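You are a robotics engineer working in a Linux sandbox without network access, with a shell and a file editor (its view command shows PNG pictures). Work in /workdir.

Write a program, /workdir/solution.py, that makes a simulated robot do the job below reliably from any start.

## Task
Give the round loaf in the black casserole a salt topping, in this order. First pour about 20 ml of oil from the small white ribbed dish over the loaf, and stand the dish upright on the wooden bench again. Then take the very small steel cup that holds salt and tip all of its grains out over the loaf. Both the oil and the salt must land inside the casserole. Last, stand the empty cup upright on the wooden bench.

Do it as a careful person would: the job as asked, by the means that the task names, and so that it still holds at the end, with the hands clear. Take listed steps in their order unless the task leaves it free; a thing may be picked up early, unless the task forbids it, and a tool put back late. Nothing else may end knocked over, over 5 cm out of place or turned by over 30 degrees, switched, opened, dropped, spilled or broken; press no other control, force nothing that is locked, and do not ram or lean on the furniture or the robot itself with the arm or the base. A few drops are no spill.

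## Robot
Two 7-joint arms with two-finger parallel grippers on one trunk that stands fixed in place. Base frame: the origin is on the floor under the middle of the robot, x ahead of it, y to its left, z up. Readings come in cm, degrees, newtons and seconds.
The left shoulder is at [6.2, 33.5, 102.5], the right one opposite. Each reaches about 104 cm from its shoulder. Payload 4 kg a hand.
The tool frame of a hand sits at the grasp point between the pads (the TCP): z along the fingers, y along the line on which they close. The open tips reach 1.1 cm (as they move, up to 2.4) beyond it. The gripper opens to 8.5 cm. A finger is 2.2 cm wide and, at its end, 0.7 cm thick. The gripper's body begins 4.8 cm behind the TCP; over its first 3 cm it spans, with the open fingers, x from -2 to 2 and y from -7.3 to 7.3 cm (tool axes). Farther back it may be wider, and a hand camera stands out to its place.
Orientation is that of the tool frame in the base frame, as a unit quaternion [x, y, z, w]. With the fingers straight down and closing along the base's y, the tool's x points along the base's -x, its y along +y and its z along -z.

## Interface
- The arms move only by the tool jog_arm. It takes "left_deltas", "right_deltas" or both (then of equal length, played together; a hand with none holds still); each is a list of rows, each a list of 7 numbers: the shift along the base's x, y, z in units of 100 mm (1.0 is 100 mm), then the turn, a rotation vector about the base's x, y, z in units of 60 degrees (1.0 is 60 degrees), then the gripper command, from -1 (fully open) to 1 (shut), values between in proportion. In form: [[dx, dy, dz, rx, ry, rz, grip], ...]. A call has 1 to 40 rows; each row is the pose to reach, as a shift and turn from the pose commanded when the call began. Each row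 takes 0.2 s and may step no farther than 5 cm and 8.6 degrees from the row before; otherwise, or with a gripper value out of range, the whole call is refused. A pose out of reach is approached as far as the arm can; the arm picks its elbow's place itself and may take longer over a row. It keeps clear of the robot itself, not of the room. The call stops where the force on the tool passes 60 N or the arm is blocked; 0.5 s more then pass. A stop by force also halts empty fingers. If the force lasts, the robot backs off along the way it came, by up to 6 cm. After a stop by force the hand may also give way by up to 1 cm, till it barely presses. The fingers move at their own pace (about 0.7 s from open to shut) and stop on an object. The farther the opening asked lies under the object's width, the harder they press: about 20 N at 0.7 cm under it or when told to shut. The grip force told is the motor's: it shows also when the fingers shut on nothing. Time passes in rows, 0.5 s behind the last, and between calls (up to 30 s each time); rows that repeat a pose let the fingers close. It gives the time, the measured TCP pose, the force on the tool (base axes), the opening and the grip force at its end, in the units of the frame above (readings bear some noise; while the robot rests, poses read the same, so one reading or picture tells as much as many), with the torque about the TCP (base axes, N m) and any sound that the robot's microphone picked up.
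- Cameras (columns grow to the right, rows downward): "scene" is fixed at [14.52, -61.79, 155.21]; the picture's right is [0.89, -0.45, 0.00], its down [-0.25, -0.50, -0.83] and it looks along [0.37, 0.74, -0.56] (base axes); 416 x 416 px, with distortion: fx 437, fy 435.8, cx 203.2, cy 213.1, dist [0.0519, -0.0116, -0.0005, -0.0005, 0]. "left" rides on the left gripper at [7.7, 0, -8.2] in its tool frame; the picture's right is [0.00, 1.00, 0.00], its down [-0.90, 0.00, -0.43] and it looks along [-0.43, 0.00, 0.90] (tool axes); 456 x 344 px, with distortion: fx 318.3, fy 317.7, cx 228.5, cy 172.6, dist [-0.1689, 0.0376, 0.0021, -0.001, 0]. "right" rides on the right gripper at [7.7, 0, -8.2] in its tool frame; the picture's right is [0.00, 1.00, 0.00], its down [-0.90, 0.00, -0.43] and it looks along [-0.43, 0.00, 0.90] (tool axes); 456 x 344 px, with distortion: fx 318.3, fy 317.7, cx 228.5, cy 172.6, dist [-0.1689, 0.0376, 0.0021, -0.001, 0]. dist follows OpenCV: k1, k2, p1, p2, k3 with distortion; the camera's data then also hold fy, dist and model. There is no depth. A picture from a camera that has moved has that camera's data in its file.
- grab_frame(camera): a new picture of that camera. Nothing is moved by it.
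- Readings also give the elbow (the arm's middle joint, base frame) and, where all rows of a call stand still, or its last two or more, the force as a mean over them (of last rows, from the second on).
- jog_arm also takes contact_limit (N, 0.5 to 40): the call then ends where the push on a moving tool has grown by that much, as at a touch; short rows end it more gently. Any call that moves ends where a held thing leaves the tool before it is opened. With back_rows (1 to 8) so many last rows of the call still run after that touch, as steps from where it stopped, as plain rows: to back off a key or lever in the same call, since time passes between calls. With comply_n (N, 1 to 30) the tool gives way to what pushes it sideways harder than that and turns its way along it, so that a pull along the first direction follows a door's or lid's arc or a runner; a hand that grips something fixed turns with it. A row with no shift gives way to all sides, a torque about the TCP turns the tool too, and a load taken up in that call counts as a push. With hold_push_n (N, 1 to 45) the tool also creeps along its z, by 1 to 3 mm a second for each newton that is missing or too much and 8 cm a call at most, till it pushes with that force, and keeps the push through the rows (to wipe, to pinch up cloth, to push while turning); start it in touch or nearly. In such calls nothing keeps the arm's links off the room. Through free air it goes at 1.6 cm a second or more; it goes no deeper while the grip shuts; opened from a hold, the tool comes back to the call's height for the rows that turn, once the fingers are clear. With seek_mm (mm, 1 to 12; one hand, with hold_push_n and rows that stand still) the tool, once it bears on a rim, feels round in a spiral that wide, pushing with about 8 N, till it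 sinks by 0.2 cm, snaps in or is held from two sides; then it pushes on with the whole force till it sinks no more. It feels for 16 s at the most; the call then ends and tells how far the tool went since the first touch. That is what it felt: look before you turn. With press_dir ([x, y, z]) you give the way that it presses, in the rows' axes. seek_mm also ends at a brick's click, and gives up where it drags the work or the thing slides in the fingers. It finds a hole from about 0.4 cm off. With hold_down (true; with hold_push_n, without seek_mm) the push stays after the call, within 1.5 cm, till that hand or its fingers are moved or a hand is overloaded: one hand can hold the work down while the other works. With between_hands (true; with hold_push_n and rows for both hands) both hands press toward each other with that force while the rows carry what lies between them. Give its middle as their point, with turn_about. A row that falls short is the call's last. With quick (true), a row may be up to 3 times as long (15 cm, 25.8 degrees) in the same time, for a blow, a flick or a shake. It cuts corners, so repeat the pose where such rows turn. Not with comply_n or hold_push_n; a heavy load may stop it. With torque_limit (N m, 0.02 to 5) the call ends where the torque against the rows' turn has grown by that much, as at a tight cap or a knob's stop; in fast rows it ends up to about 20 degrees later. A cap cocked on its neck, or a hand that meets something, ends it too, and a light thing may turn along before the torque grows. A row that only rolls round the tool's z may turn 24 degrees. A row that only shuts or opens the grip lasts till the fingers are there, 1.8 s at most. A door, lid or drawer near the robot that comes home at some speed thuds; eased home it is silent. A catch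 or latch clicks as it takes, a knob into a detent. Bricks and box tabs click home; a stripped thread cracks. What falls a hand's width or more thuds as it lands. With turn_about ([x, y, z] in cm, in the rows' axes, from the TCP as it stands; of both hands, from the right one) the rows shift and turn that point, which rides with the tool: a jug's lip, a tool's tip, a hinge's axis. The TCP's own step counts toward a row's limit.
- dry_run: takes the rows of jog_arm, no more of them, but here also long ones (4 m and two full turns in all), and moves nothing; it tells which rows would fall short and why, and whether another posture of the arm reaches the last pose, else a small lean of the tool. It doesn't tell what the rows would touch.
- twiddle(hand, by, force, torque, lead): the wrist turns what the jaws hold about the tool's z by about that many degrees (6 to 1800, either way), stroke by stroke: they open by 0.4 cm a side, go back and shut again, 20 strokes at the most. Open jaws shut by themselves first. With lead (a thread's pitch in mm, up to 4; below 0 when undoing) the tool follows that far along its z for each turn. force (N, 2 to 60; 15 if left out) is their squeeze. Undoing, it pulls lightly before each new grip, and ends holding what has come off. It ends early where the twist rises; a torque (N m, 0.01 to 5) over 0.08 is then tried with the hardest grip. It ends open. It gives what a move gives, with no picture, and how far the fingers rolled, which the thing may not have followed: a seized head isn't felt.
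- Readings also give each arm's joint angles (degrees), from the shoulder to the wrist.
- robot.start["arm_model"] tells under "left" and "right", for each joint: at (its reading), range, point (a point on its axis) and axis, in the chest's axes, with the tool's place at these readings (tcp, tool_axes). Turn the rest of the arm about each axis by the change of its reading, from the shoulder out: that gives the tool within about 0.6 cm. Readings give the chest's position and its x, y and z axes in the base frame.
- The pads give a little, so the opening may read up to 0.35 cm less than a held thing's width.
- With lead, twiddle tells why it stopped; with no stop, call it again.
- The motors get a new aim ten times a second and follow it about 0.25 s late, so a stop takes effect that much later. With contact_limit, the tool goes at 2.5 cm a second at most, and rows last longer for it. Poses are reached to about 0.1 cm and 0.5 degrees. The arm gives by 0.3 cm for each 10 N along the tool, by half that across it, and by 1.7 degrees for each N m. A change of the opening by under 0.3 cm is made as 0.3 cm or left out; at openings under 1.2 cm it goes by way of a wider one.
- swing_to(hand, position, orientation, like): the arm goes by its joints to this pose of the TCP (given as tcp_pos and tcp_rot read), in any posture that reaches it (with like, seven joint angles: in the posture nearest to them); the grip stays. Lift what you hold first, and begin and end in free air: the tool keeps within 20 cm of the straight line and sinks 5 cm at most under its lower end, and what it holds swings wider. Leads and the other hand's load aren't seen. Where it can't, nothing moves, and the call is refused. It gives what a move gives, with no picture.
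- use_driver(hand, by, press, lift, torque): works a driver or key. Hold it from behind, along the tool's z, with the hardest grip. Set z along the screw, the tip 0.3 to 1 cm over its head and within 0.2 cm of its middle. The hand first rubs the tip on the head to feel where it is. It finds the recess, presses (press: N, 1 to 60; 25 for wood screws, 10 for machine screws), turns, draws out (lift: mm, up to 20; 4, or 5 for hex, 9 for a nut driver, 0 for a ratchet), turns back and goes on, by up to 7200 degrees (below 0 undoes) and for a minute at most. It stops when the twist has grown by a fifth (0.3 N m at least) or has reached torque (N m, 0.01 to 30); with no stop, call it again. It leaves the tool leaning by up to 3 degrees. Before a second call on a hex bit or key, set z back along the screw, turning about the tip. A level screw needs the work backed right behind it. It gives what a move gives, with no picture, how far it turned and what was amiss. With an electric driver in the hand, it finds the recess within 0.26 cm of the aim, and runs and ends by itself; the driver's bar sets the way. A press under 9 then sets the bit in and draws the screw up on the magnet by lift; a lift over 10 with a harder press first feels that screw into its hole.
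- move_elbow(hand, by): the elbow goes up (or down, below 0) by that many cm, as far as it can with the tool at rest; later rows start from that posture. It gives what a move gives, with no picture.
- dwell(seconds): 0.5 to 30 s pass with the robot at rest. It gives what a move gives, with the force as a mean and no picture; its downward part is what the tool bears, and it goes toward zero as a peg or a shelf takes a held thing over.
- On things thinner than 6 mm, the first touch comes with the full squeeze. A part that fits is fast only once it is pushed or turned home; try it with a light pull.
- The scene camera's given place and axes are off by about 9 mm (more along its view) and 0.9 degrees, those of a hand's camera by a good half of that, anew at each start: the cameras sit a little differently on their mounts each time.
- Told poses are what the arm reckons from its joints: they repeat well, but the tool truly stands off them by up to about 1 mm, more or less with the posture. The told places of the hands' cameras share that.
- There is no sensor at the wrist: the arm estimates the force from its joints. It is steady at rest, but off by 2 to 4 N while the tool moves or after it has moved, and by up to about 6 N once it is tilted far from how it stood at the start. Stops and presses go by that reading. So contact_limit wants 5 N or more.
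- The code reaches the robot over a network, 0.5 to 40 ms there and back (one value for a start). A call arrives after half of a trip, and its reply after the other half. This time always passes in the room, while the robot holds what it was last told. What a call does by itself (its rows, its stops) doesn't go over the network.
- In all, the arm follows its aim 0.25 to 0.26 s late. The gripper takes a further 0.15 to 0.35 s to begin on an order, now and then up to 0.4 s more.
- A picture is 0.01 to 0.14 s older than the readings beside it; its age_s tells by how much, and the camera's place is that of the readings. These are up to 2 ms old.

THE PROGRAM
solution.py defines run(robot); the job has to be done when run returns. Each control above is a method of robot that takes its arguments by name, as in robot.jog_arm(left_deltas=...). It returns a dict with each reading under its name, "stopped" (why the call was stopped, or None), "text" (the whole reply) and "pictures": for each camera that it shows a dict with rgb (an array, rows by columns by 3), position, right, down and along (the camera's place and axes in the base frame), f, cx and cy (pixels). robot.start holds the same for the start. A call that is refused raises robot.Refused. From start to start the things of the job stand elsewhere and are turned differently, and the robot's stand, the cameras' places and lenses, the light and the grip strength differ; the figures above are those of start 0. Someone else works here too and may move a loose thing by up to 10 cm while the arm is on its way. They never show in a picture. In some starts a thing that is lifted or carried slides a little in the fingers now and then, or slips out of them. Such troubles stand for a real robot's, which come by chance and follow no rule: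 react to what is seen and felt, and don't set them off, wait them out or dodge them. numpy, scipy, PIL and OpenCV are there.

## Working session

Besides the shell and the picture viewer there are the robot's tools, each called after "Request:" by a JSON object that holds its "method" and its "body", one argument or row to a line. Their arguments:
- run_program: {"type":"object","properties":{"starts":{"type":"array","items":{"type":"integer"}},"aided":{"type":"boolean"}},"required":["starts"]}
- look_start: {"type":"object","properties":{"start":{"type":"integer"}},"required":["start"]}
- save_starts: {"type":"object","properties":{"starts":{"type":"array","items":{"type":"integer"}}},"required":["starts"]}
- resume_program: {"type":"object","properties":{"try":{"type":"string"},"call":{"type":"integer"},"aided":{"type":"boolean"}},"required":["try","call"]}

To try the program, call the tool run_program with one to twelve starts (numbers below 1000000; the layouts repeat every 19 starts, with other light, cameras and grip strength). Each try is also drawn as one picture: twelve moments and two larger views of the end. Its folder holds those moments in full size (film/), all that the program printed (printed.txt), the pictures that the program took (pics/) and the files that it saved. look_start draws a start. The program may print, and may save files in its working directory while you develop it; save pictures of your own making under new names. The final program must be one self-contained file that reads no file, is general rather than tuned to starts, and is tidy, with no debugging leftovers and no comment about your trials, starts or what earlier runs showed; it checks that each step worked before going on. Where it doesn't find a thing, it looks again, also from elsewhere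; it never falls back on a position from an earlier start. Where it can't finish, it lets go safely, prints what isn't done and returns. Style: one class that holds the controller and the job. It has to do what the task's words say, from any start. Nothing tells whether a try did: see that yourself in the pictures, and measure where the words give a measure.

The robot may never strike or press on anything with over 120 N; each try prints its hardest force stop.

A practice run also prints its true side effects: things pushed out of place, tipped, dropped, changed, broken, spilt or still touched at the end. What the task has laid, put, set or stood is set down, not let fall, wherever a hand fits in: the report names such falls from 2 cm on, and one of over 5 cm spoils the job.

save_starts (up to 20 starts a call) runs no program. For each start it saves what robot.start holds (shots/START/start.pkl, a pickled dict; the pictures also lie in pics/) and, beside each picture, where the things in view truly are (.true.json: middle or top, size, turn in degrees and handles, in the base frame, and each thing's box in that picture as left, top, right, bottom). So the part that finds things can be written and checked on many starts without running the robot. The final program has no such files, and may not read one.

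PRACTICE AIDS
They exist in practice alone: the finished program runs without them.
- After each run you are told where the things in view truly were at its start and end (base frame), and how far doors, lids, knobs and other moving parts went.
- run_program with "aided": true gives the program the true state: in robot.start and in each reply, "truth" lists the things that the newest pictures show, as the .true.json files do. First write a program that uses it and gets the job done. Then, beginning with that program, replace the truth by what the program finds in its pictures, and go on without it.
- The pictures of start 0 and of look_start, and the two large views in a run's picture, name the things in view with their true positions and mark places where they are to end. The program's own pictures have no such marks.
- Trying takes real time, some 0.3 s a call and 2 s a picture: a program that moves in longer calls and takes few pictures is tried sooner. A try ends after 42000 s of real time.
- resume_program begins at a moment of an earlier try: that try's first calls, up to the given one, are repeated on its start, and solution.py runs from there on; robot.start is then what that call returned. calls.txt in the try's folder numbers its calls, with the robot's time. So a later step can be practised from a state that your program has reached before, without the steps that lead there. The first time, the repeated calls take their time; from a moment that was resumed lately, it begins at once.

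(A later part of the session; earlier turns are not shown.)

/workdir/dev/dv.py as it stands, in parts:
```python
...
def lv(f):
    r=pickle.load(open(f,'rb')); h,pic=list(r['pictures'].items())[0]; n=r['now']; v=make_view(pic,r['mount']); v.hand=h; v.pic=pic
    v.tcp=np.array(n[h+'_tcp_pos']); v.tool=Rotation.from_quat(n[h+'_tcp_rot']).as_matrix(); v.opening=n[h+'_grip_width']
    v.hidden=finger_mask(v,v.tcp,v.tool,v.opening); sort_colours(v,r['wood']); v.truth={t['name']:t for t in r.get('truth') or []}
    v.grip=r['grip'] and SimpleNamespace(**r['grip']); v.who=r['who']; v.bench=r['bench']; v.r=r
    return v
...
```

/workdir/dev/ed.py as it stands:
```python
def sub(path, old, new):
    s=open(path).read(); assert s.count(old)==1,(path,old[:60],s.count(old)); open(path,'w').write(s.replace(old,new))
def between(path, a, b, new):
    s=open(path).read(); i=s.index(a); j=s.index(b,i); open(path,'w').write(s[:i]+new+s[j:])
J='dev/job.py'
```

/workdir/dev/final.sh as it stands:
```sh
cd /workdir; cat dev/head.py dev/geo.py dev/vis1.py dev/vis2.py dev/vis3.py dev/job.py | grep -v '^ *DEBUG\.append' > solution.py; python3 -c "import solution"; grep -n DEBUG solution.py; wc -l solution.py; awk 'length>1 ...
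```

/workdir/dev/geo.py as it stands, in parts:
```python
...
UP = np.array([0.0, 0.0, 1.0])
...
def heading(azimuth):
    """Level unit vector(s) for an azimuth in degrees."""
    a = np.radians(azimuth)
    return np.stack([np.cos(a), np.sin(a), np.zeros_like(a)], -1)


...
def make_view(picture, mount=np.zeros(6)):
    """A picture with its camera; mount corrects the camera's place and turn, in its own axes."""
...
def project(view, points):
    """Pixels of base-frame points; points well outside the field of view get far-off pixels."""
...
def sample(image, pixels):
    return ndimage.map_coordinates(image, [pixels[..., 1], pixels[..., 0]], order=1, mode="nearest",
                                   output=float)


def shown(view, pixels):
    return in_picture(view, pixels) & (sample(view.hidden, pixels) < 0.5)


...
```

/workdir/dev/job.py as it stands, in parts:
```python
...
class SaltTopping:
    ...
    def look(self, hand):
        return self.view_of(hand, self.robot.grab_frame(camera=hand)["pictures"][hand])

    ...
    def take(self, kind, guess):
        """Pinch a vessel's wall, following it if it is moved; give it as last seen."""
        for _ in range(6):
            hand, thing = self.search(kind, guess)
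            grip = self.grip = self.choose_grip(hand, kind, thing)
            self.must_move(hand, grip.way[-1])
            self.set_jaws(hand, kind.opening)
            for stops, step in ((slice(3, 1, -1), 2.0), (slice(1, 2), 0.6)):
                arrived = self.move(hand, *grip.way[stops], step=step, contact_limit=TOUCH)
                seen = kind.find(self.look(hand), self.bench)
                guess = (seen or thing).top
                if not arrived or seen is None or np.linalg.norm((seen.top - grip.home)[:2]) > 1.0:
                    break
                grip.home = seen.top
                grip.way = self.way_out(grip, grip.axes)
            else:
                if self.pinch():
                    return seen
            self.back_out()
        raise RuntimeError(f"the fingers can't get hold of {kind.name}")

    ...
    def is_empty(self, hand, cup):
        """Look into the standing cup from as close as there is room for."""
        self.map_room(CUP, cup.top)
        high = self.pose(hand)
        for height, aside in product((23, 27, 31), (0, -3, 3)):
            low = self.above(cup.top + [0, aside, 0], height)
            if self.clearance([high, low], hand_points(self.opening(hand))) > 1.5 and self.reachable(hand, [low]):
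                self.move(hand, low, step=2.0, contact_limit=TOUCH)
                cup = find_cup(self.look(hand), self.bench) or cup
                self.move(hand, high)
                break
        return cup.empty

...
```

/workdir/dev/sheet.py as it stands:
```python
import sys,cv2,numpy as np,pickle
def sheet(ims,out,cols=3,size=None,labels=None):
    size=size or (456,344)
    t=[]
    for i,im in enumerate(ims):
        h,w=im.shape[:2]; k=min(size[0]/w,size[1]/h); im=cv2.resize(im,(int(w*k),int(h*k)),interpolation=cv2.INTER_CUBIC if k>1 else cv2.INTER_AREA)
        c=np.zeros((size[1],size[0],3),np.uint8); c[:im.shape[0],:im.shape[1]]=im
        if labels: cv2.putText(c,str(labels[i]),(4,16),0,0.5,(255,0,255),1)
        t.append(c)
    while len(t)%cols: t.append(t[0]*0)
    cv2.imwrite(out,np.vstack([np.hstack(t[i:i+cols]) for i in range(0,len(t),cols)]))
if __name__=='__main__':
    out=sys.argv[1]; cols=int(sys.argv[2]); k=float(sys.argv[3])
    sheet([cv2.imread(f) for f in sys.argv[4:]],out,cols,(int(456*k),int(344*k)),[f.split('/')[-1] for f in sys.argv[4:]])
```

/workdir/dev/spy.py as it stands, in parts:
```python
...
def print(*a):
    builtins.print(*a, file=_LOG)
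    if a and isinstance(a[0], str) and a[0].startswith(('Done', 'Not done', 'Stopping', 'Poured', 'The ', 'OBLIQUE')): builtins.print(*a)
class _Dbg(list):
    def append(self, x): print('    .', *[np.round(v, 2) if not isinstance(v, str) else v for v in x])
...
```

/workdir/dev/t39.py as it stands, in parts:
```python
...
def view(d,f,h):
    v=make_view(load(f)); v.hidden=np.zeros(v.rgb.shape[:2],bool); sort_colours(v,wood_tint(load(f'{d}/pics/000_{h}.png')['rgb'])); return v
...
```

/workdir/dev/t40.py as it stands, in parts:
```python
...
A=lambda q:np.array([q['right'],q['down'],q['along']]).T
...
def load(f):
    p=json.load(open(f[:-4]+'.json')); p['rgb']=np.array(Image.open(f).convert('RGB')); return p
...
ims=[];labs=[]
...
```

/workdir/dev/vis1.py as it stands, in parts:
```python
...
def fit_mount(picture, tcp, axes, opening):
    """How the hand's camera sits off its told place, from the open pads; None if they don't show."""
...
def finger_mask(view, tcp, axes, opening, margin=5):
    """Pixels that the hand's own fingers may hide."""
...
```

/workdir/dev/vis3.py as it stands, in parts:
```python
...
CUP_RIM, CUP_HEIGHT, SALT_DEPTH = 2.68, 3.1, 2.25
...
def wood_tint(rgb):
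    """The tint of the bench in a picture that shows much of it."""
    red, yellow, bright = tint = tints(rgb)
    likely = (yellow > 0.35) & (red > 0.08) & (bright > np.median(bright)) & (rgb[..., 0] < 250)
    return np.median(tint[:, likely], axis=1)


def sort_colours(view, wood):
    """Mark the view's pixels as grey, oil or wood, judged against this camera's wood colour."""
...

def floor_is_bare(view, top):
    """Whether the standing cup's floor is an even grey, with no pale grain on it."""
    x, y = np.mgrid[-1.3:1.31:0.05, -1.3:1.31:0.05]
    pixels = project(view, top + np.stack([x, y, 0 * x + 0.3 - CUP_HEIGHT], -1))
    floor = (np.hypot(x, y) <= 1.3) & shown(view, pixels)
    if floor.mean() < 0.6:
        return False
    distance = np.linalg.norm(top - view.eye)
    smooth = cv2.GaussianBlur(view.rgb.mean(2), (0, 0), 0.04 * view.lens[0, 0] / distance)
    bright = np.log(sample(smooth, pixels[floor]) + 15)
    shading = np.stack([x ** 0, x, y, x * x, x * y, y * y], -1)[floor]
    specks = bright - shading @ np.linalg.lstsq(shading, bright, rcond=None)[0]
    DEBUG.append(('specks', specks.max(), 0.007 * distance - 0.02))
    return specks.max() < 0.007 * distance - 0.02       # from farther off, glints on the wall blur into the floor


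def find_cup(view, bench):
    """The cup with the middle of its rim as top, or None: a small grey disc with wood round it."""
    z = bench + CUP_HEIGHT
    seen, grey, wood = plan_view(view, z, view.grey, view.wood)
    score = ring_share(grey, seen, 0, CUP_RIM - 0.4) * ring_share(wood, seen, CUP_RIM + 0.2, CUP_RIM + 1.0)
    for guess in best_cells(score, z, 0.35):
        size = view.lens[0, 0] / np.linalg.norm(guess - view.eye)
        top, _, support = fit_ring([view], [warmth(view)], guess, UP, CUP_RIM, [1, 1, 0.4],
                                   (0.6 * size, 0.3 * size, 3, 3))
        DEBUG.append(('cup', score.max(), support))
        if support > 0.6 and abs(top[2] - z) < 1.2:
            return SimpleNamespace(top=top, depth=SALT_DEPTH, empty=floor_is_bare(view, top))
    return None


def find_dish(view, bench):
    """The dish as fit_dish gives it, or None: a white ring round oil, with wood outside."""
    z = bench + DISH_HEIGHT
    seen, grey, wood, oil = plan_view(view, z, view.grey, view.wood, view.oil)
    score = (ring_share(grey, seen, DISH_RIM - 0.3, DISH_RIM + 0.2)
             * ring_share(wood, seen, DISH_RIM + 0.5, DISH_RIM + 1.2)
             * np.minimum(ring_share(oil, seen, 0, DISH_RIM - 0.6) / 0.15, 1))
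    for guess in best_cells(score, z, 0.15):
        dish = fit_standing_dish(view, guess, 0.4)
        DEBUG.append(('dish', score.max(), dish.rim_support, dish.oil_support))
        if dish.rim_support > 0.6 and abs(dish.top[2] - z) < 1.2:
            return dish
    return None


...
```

View /workdir/dev/v.png

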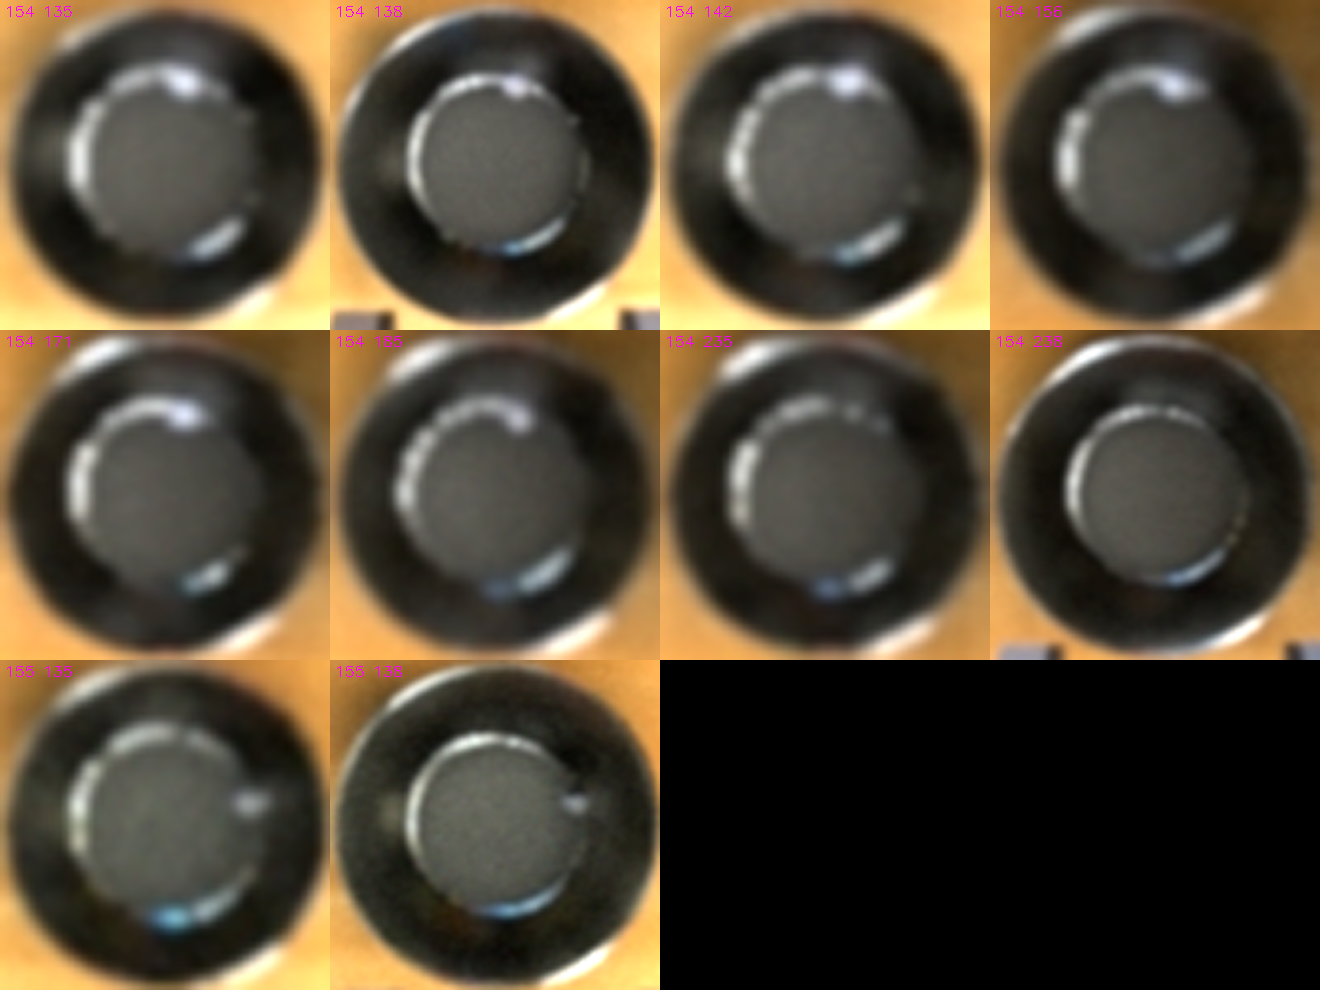

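```bash
cd /workdir; cat > dev/t41.py <<'EOF'
exec(open('dev/dv.py').read())
D=[]
pos41={'148 135','148 138','148 142','150 134','150 137','150 140','151 134','151 137','151 141','154 135','154 138','154 142','154 156','154 171','154 185','155 135','155 138'}
for l,v,t in pickle.load(open('dev/d41.pkl','rb')):
    if l not in('152 108','152 110','156 120','156 122'): D.append((l,v,t,l in pos41))
pos=glob.glob('runs/02[67]_*/q[012].pkl')+['runs/029_start103/p28.pkl','runs/036_start112/p29.pkl','runs/036_start113/p28.pkl']+[f'runs/040_start{n}/p22.pkl' for n in(139,140,141,144)]
fs=[(f,f in pos) for f in glob.glob('runs/02[678]_*/q[012].pkl')]
for d in glob.glob('runs/029_*')+glob.glob('runs/03[5689]_*')+glob.glob('runs/040_*'):
    for l in open(d+'/log.txt'):
        if "['is_empty'" in l:
            n=int(l.split()[2][1:]); f=f"{d}/p{n:02d}.pkl"; fs+=[(f,f in pos),(f"{d}/p{n-1:02d}.pkl",f in pos)]
for f,p in fs:
    v=lv(f); D.append((f[5:8]+f[14:-4],v,find_cup(v,v.bench).top,p))
pickle.dump([(l,SimpleNamespace(rgb=v.rgb,lens=v.lens,dist=v.dist,eye=v.eye,axes=v.axes,hidden=v.hidden),t,p) for l,v,t,p in D],open('dev/dall.pkl','wb'))
def score(view,top,w,R,sig):
    x, y = np.mgrid[-1.7:1.71:0.05, -1.7:1.71:0.05]
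    pixels = project(view, top + np.stack([x, y, 0 * x + 0.3 - CUP_HEIGHT], -1))
    floor = (np.hypot(x, y) <= R) & shown(view, pixels)
    distance = np.linalg.norm(top - view.eye)
    sm = cv2.GaussianBlur(view.rgb.astype(np.float32), (0, 0), sig * view.lens[0, 0] / distance)
    c=np.log(np.stack([sample(sm[...,k],pixels[floor]) for k in range(3)],-1)+15); c-=np.median(c,0)
    if w=='min': return np.minimum(c[:,2]-c[:,1],(c[:,0]-c[:,1])*2+0.08).max()
    return (c@np.array(w)).max()
for w,R,sig in product(([1,-2,1],[0,-1,1],[.5,-1.5,1],'min'),(1.45,1.6),(0.07,0.12)):
    for close in (True,False):
        S=[(score(v,t,w,R,sig),l,p) for l,v,t,p in D if (v.eye[2]<119)==close]
        p=sorted(s[:2] for s in S if s[2]); n=sorted(s[:2] for s in S if not s[2])
        print(w,R,sig,close,len(p),len(n),np.round([a for a,_ in p[:4]],3),np.round([a for a,_ in n[-4:]],3),p[0][1],n[-1][1])
for close in (True,False):
    S=[]
    for l,v,t,p in D:
        if (v.eye[2]<119)==close: DEBUG.clear(); floor_is_bare(v,t); S.append((round(float(DEBUG[0][1]),2),l,p))
    print(close,sorted(s[:2] for s in S if s[2])[:5],sorted(s[:2] for s in S if not s[2])[-6:])
EOF
python3 dev/t41.py
cat > dev/t42.py <<'EOF'
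exec(open('dev/t40.py').read().split('data=[]')[0])
d='runs/041_start154'; p0=load(d+'/pics/000_left.png'); T=A(p0)@M.T; mount=fit_mount(p0,p0['position']-T@off,T,8.51); wood=wood_tint(p0['rgb']); ims=[];labs=[]
for f in sorted(glob.glob(d+'/pics/*_left.png')):
    if not 143<int(f[-12:-9])<204: continue
    p=load(f); T=A(p)@M.T
    if p['position'][2]>119: continue
    v=make_view(p,mount); v.hidden=finger_mask(v,p['position']-T@off,T,2.4); sort_colours(v,wood)
    DEBUG.clear(); c=find_cup(v,87.0); print(f[-12:-9],round(v.eye[2]),c and np.round(c.top,2),[np.round(x[1:],3) for x in DEBUG if x[0]=='cup']); ims.append(v.rgb[:,:,::-1]); labs.append(f[-12:-9])
sheet(ims,'dev/v.png',3,(456,344),labs)
EOF
python3 dev/t42.py
```

```text
[1, -2, 1] 1.45 0.07 True 18 40 [0.06 0.07 0.07 0.08] [0.06 0.07 0.07 0.09] 026105/q0 039133/p22
[1, -2, 1] 1.45 0.07 False 19 37 [0.07 0.07 0.07 0.07] [0.1  0.1  0.1  0.12] 036113/p27 149 134
[1, -2, 1] 1.45 0.12 True 18 40 [0.05 0.05 0.06 0.07] [0.06 0.06 0.07 0.07] 026105/q0 039133/p22
[1, -2, 1] 1.45 0.12 False 19 37 [0.06 0.06 0.06 0.07] [0.06 0.07 0.09 0.1 ] 036113/p27 149 134
[1, -2, 1] 1.6 0.07 True 18 40 [0.06 0.08 0.08 0.09] [0.1  0.11 0.13 0.14] 026105/q0 039133/p22
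[1, -2, 1] 1.6 0.07 False 19 37 [0.07 0.08 0.09 0.09] [0.1  0.11 0.12 0.13] 036113/p27 149 134
[1, -2, 1] 1.6 0.12 True 18 40 [0.05 0.06 0.07 0.07] [0.08 0.08 0.1  0.11] 026105/q0 146 136
[1, -2, 1] 1.6 0.12 False 19 37 [0.07 0.07 0.07 0.08] [0.09 0.09 0.1  0.11] 151 134 149 134
[0, -1, 1] 1.45 0.07 True 18 40 [0.07 0.08 0.09 0.1 ] [0.16 0.17 0.17 0.17] 148 138 028101/q2
[0, -1, 1] 1.45 0.07 False 19 37 [0.07 0.08 0.1  0.1 ] [0.18 0.19 0.2  0.21] 148 135 029101/p31
[0, -1, 1] 1.45 0.12 True 18 40 [0.06 0.09 0.09 0.1 ] [0.15 0.16 0.16 0.17] 148 138 036115/p26
[0, -1, 1] 1.45 0.12 False 19 37 [0.07 0.07 0.09 0.09] [0.16 0.17 0.17 0.19] 148 135 029101/p31
[0, -1, 1] 1.6 0.07 True 18 40 [0.09 0.13 0.13 0.14] [0.26 0.26 0.27 0.28] 148 138 040142/p22
[0, -1, 1] 1.6 0.07 False 19 37 [0.09 0.1  0.1  0.11] [0.23 0.24 0.26 0.26] 148 142 029101/p31
[0, -1, 1] 1.6 0.12 True 18 40 [0.08 0.1  0.1  0.12] [0.22 0.22 0.23 0.23] 148 138 036115/p26
[0, -1, 1] 1.6 0.12 False 19 37 [0.08 0.09 0.09 0.09] [0.21 0.21 0.23 0.24] 148 142 029101/p31
[0.5, -1.5, 1] 1.45 0.07 True 18 40 [0.06 0.07 0.08 0.08] [0.11 0.11 0.12 0.12] 026105/q0 028101/q2
[0.5, -1.5, 1] 1.45 0.07 False 19 37 [0.07 0.08 0.09 0.09] [0.1  0.11 0.12 0.16] 148 135 149 134
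[0.5, -1.5, 1] 1.45 0.12 True 18 40 [0.06 0.07 0.07 0.07] [0.1  0.11 0.11 0.11] 026105/q2 036115/p26
[0.5, -1.5, 1] 1.45 0.12 False 19 37 [0.06 0.07 0.07 0.08] [0.09 0.1  0.12 0.14] 148 135 149 134
[0.5, -1.5, 1] 1.6 0.07 True 18 40 [0.09 0.1  0.11 0.11] [0.17 0.18 0.18 0.18] 148 138 028101/q2
[0.5, -1.5, 1] 1.6 0.07 False 19 37 [0.08 0.08 0.09 0.1 ] [0.13 0.13 0.15 0.19] 151 134 149 134
[0.5, -1.5, 1] 1.6 0.12 True 18 40 [0.08 0.08 0.09 0.09] [0.15 0.15 0.15 0.15] 148 138 028101/q0
[0.5, -1.5, 1] 1.6 0.12 False 19 37 [0.07 0.07 0.08 0.09] [0.11 0.12 0.14 0.17] 151 134 149 134
min 1.45 0.07 True 18 40 [0.04 0.06 0.06 0.06] [0.06 0.06 0.06 0.06] 026105/q0 146 136
min 1.45 0.07 False 19 37 [0.05 0.05 0.06 0.06] [0.07 0.07 0.07 0.07] 154 135 149 134
min 1.45 0.12 True 18 40 [0.05 0.05 0.06 0.06] [0.06 0.06 0.06 0.07] 026105/q0 146 136
min 1.45 0.12 False 19 37 [0.05 0.05 0.05 0.06] [0.06 0.06 0.06 0.07] 154 135 147 178
min 1.6 0.07 True 18 40 [0.05 0.07 0.07 0.07] [0.08 0.09 0.09 0.11] 026105/q0 146 136
min 1.6 0.07 False 19 37 [0.06 0.06 0.07 0.07] [0.08 0.08 0.08 0.11] 154 171 147 178
min 1.6 0.12 True 18 40 [0.05 0.05 0.06 0.06] [0.07 0.07 0.07 0.09] 026105/q0 146 136
min 1.6 0.12 False 19 37 [0.06 0.06 0.06 0.06] [0.06 0.06 0.07 0.08] 154 142 147 178
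True [(0.11, '155 138'), (0.17, '036112/p29'), (0.27, '148 138'), (0.28, '036113/p28'), (0.34, '027110/q2')] [(0.07, '149 137'), (0.08, '029101/p32'), (0.08, '040140/p36'), (0.08, '040145/p31'), (0.09, '039133/p22'), (0.09, '153 137')]
False [(0.17, '036112/p28'), (0.22, '150 140'), (0.27, '148 135'), (0.32, '155 135'), (0.37, '150 134')] [(0.11, '148 192'), (0.12, '039133/p21'), (0.16, '036112/p39'), (0.18, '029101/p31'), (0.18, '029110/p28'), (0.26, '154 235')]
[ 7.61 -0.01 -7.93] [-0.43 -0.    0.9 ]
[ 7.61 -0.01 -7.96] [-0.43 -0.    0.9 ]
[ 7.62 -0.03 -8.  ] [-0.43  0.    0.9 ]
[ 7.59 -0.04 -7.99] [-0.43 -0.    0.9 ]
149 107 [44.76 28.56 89.44] [array([0.8, 1. ])]
151 102 [51.12 26.53 89.45] [array([0.79, 1.  ])]
163 107 [51.21 26.33 89.62] [array([0.55, 0.26]), array([0.55, 0.95])]
166 102 None []
178 107 [51.21 26.33 89.58] [array([0.55, 0.27]), array([0.55, 0.94])]
180 102 None []
192 107 [51.19 26.36 89.61] [array([0.55, 0.36]), array([0.55, 0.98])]
194 102 [51.15 26.32 89.5 ] [array([0.42, 0.91])]
200 101 None [array([0.38, 0.1 ])]
203 107 None [array([0.55, 0.3 ]), array([0.55, 0.07]), array([0.55, 0.48])]
```

View /workdir/dev/v.png

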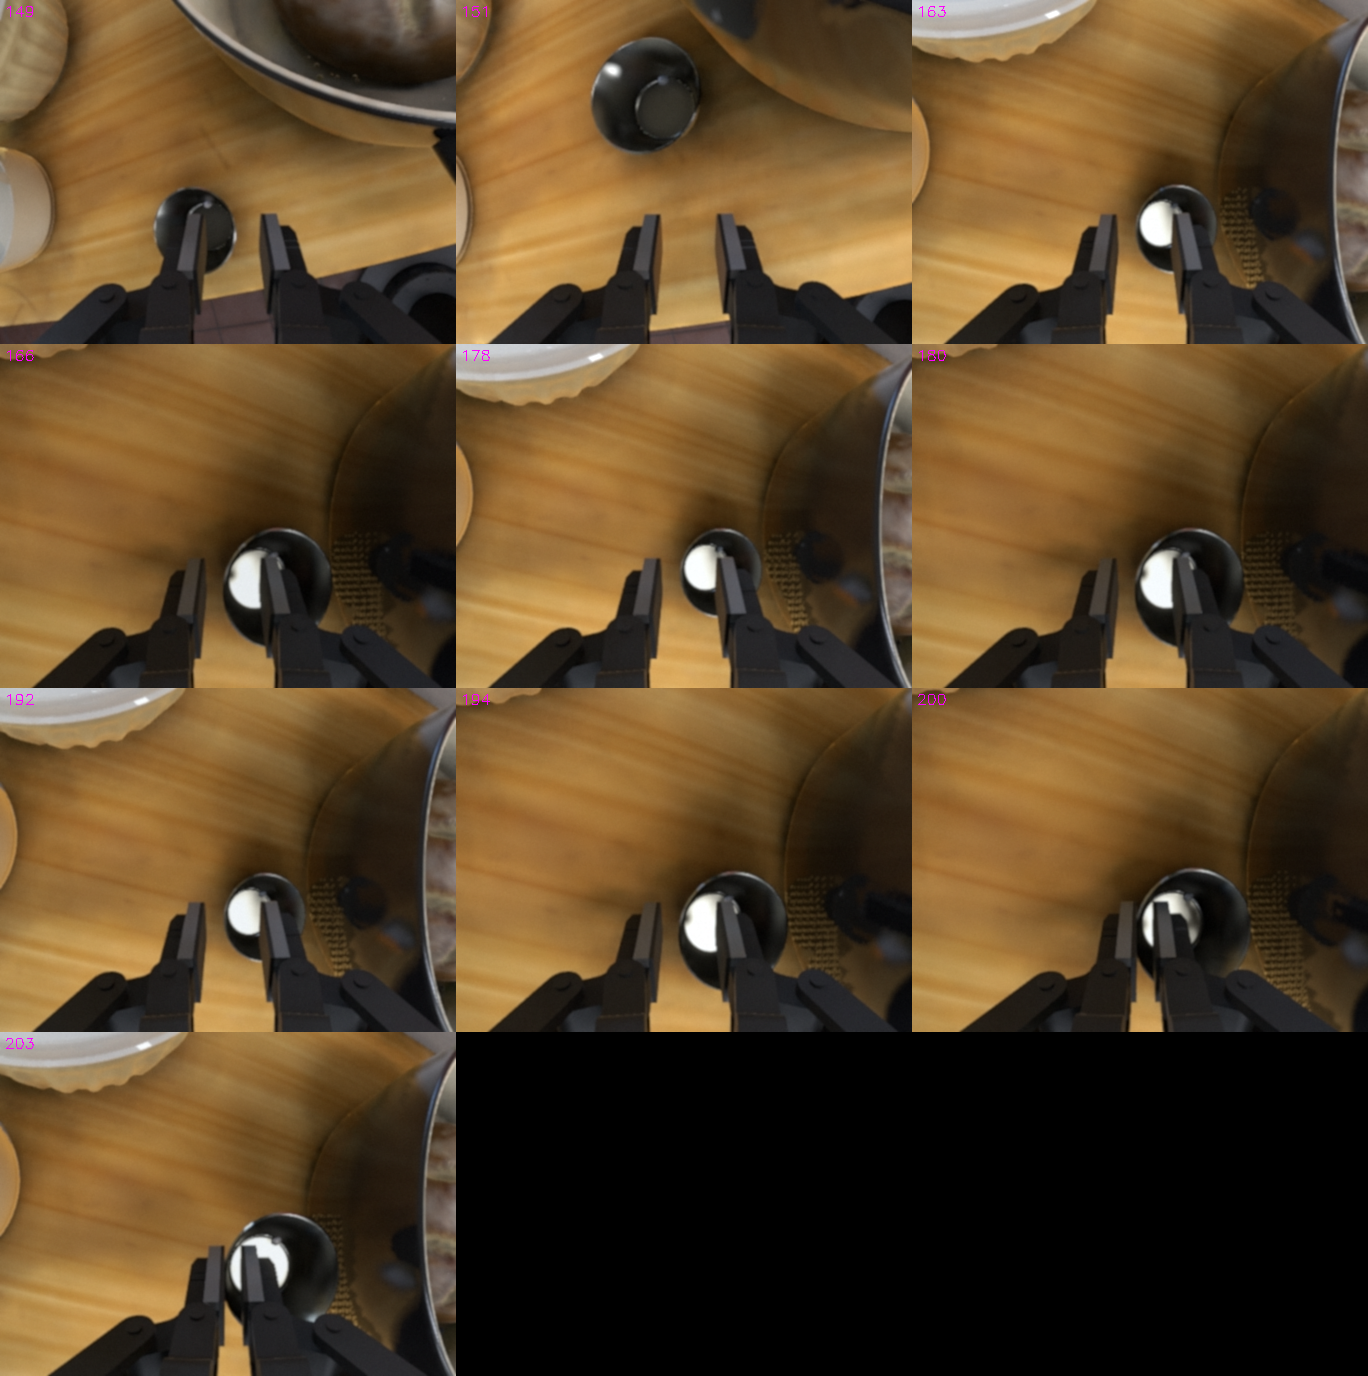

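```bash
cd /workdir; cat > dev/t43.py <<'EOF'
exec(open('dev/dv.py').read())
D=pickle.load(open('dev/dall.pkl','rb'))
def score(view,top,R,sig,win,ch):
    distance = np.linalg.norm(top - view.eye)
    sm = cv2.GaussianBlur(view.rgb@np.array(ch,float), (0, 0), sig * view.lens[0, 0] / distance)
    px=project(view,top+(0.3-CUP_HEIGHT)*UP+R*heading(np.arange(0,360,3.)))
    b=ndimage.gaussian_filter1d(np.log(sample(sm,px)+15),1,mode='wrap')
    return (b-ndimage.grey_opening(b,win,mode='wrap')).max()
for R,sig,win,ch in product((1.3,1.35,1.4),(0.04,),(11,15),([1/3]*3,[0,0,1],[1,0,0])):
    o=[]
    for close in (True,False):
        S=[(score(v,t,R,sig,win,ch),l,p) for l,v,t,p in D if (v.eye[2]<119)==close]
        hard=[s[0] for s in S if s[1] in('155 138','036112/p29','155 135','036112/p28','036113/p28','150 140')]; n=sorted(s[0] for s in S if not s[2])
        o+=[np.round(hard,2),np.round(n[-3:],2),'|']
    print(R,win,np.round(ch,1),*o)
EOF
python3 dev/t43.py
```

```text
1.3 11 [0.3 0.3 0.3] [0.14 0.38 0.2 ] [0.05 0.06 0.07] | [0.29 0.33 0.21] [0.09 0.09 0.09] |
1.3 11 [0 0 1] [0.18 0.44 0.23] [0.07 0.07 0.08] | [0.32 0.37 0.26] [0.1  0.1  0.12] |
1.3 11 [1 0 0] [0.12 0.34 0.2 ] [0.06 0.06 0.06] | [0.27 0.31 0.17] [0.09 0.09 0.09] |
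1.3 15 [0.3 0.3 0.3] [0.14 0.39 0.2 ] [0.06 0.07 0.07] | [0.29 0.33 0.21] [0.11 0.11 0.13] |
1.3 15 [0 0 1] [0.18 0.45 0.23] [0.07 0.07 0.08] | [0.32 0.38 0.26] [0.13 0.14 0.14] |
1.3 15 [1 0 0] [0.12 0.34 0.2 ] [0.06 0.06 0.07] | [0.27 0.31 0.17] [0.1  0.12 0.12] |
1.35 11 [0.3 0.3 0.3] [0.24 0.49 0.29] [0.07 0.08 0.12] | [0.38 0.44 0.27] [0.15 0.17 0.19] |
1.35 11 [0 0 1] [0.29 0.56 0.32] [0.08 0.08 0.12] | [0.41 0.48 0.33] [0.17 0.18 0.22] |
1.35 11 [1 0 0] [0.22 0.44 0.28] [0.07 0.08 0.11] | [0.37 0.42 0.22] [0.14 0.15 0.17] |
1.35 15 [0.3 0.3 0.3] [0.24 0.5  0.29] [0.11 0.13 0.14] | [0.38 0.44 0.27] [0.18 0.2  0.21] |
1.35 15 [0 0 1] [0.29 0.57 0.32] [0.13 0.14 0.15] | [0.41 0.48 0.33] [0.18 0.22 0.24] |
1.35 15 [1 0 0] [0.22 0.45 0.28] [0.1  0.13 0.14] | [0.37 0.42 0.22] [0.18 0.19 0.19] |
1.4 11 [0.3 0.3 0.3] [0.35 0.55 0.35] [0.13 0.13 0.13] | [0.49 0.51 0.32] [0.21 0.22 0.27] |
1.4 11 [0 0 1] [0.4  0.62 0.39] [0.14 0.14 0.15] | [0.54 0.55 0.38] [0.24 0.27 0.31] |
1.4 11 [1 0 0] [0.32 0.52 0.35] [0.12 0.12 0.13] | [0.48 0.49 0.27] [0.18 0.2  0.25] |
1.4 15 [0.3 0.3 0.3] [0.35 0.57 0.35] [0.22 0.22 0.22] | [0.51 0.52 0.32] [0.22 0.26 0.29] |
1.4 15 [0 0 1] [0.4  0.65 0.39] [0.23 0.23 0.24] | [0.55 0.55 0.38] [0.29 0.3  0.33] |
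1.4 15 [1 0 0] [0.32 0.53 0.35] [0.2  0.21 0.21] | [0.49 0.5  0.27] [0.22 0.23 0.27] |
```

```bash
cd /workdir; python3 - <<'EOF'
exec(open('dev/ed.py').read())
V='dev/vis3.py'
between(V,'def floor_is_bare','def find_cup','''def floor_is_bare(view, top):
    """Whether the standing cup's floor is an even grey, with no pale grain on it or in its corner."""
    middle, distance = top + (0.3 - CUP_HEIGHT) * UP, np.linalg.norm(top - view.eye)
    x, y = np.mgrid[-1.3:1.31:0.05, -1.3:1.31:0.05]
    pixels = project(view, middle + np.stack([x, y, 0 * x], -1))
    floor = (np.hypot(x, y) <= 1.3) & shown(view, pixels)
    if floor.mean() < 0.6:
        return False
    smooth = cv2.GaussianBlur(view.rgb.astype(float), (0, 0), 0.04 * view.lens[0, 0] / distance)
    bright = np.log(sample(smooth.mean(2), pixels[floor]) + 15)
    shading = np.stack([x ** 0, x, y, x * x, x * y, y * y], -1)[floor]
    specks = bright - shading @ np.linalg.lstsq(shading, bright, rcond=None)[0]
    # Along the corner a grain is a short bright bump, while glints are long arcs.
    corner = np.log(sample(smooth[..., 2], project(view, middle + 1.35 * heading(np.arange(0, 360, 3)))) + 15)
    bumps = ndimage.white_tophat(ndimage.gaussian_filter1d(corner, 1, mode="wrap"), 11, mode="wrap")
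    limit = 0.007 * distance - 0.02     # from farther off, glints on the wall blur into the floor
    DEBUG.append(('specks', specks.max(), bumps.max(), limit))
    return specks.max() < limit and bumps.max() < limit + 0.06


''')
sub(V,'''def find_cup(view, bench):
    """The cup with the middle of its rim as top, or None: a small grey disc with wood round it."""''','''def find_cup(view, bench, *expected):
    """The cup, or None: a rim of its size round a grey disc on wood, or else at an expected place."""''')
sub(V,"for guess in best_cells(score, z, 0.35):","for guess in [*best_cells(score, z, 0.35), *expected]:")
sub(V,'''def find_dish(view, bench):
    """The dish as fit_dish gives it, or None: a white ring round oil, with wood outside."""''','''def find_dish(view, bench, *expected):
    """The dish as fit_dish gives it, or None: a white rim round oil on wood, or else at an expected place."""''')
sub(V,"for guess in best_cells(score, z, 0.15):","for guess in [*best_cells(score, z, 0.15), *expected]:")
sub(J,"seen = kind.find(self.look(hand), self.bench)","seen = kind.find(self.look(hand), self.bench, grip.home)")
sub(J,"cup = find_cup(self.look(hand), self.bench) or cup","cup = find_cup(self.look(hand), self.bench, cup.top) or cup")
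sub('dev/t42.py',"c=find_cup(v,87.0); print(f[-12:-9]","c=find_cup(v,87.0,np.array([51.2,26.33,89.6])); print(f[-12:-9]")
EOF
python3 dev/t42.py | tail -10; cat > dev/t44.py <<'EOF'
exec(open('dev/dv.py').read())
D=pickle.load(open('dev/dall.pkl','rb'))
print(len(D),'wrong:',[(l,p,round(v.eye[2])) for l,v,t,p in D if bool(floor_is_bare(v,t))==p])
best_cells=lambda *a:[]
rng=np.random.default_rng(0); out={'cup':[], 'dish':[]}; hit={'cup':[], 'dish':[]}
for f in sorted(glob.glob('runs/040_*/p*.pkl')):
    r=pickle.load(open(f,'rb'))
    if r['who'][0]!='take': continue
    v=lv(f); k='cup' if 'cup' in v.grip.kind else 'dish'; find=find_cup if k=='cup' else find_dish
    hit[k].append(find(v,v.bench,v.grip.home) is not None)
    if not hit[k][-1]: print('not at home',f)
    for _ in range(6):
        DEBUG.clear(); g=v.grip.home+rng.uniform(4,9)*heading(rng.uniform(-110,110)); t=find(v,v.bench,g); out[k].append(round(float(DEBUG[0][2]),2))
        if t: print('found',f,g,t.top,DEBUG[0])
for k in out: print(k,len(out[k]),sorted(out[k])[-5:],sum(hit[k]),len(hit[k]))
EOF
python3 dev/t44.py; sh dev/final.sh; python3 dev/replay.py runs/040_start139 runs/040_start140 runs/040_start141 runs/040_start145 runs/039_start133
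```

```text
149 107 [44.76 28.56 89.44] [array([0.8, 1. ])]
151 102 [51.12 26.53 89.45] [array([0.79, 1.  ])]
163 107 [51.21 26.33 89.62] [array([0.55, 0.26]), array([0.55, 0.95])]
166 102 [51.16 26.29 89.48] [array([0.29, 0.89])]
178 107 [51.21 26.33 89.58] [array([0.55, 0.27]), array([0.55, 0.94])]
180 102 [51.17 26.3  89.47] [array([0.34, 0.91])]
192 107 [51.19 26.36 89.61] [array([0.55, 0.36]), array([0.55, 0.98])]
194 102 [51.15 26.32 89.5 ] [array([0.42, 0.91])]
200 101 [51.26 26.4  89.59] [array([0.38, 0.1 ]), array([0.38, 0.81])]
203 107 None [array([0.55, 0.3 ]), array([0.55, 0.07]), array([0.55, 0.48]), array([0.55, 0.38])]
114 wrong: [('154 235', False, 124)]
not at home runs/040_start140/p24.pkl
not at home runs/040_start144/p24.pkl
cup 204 [0.25, 0.26, 0.28, 0.29, 0.36] 32 34
dish 144 [0.33, 0.33, 0.36, 0.42, 0.43] 24 24
1135 solution.py
== runs/040_start139
Poured 18.8 ml of oil; the dish stands on the bench.
The salt is tipped out; the empty cup stands on the bench.
Done.
33 33
== runs/040_start140
Poured 19.9 ml of oil; the dish stands on the bench.
The salt is tipped out; the empty cup stands on the bench.
Done.
36 36
== runs/040_start141
Poured 19.3 ml of oil; the dish stands on the bench.
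The salt is tipped out; the empty cup stands on the bench.
Done.
33 33
== runs/040_start145
Poured 19.5 ml of oil; the dish stands on the bench.
The salt is tipped out; the empty cup stands on the bench.
Done.
31 31
== runs/039_start133
Poured 20.2 ml of oil; the dish stands on the bench.
The salt is tipped out; the empty cup stands on the bench.
Done.
22 22
```

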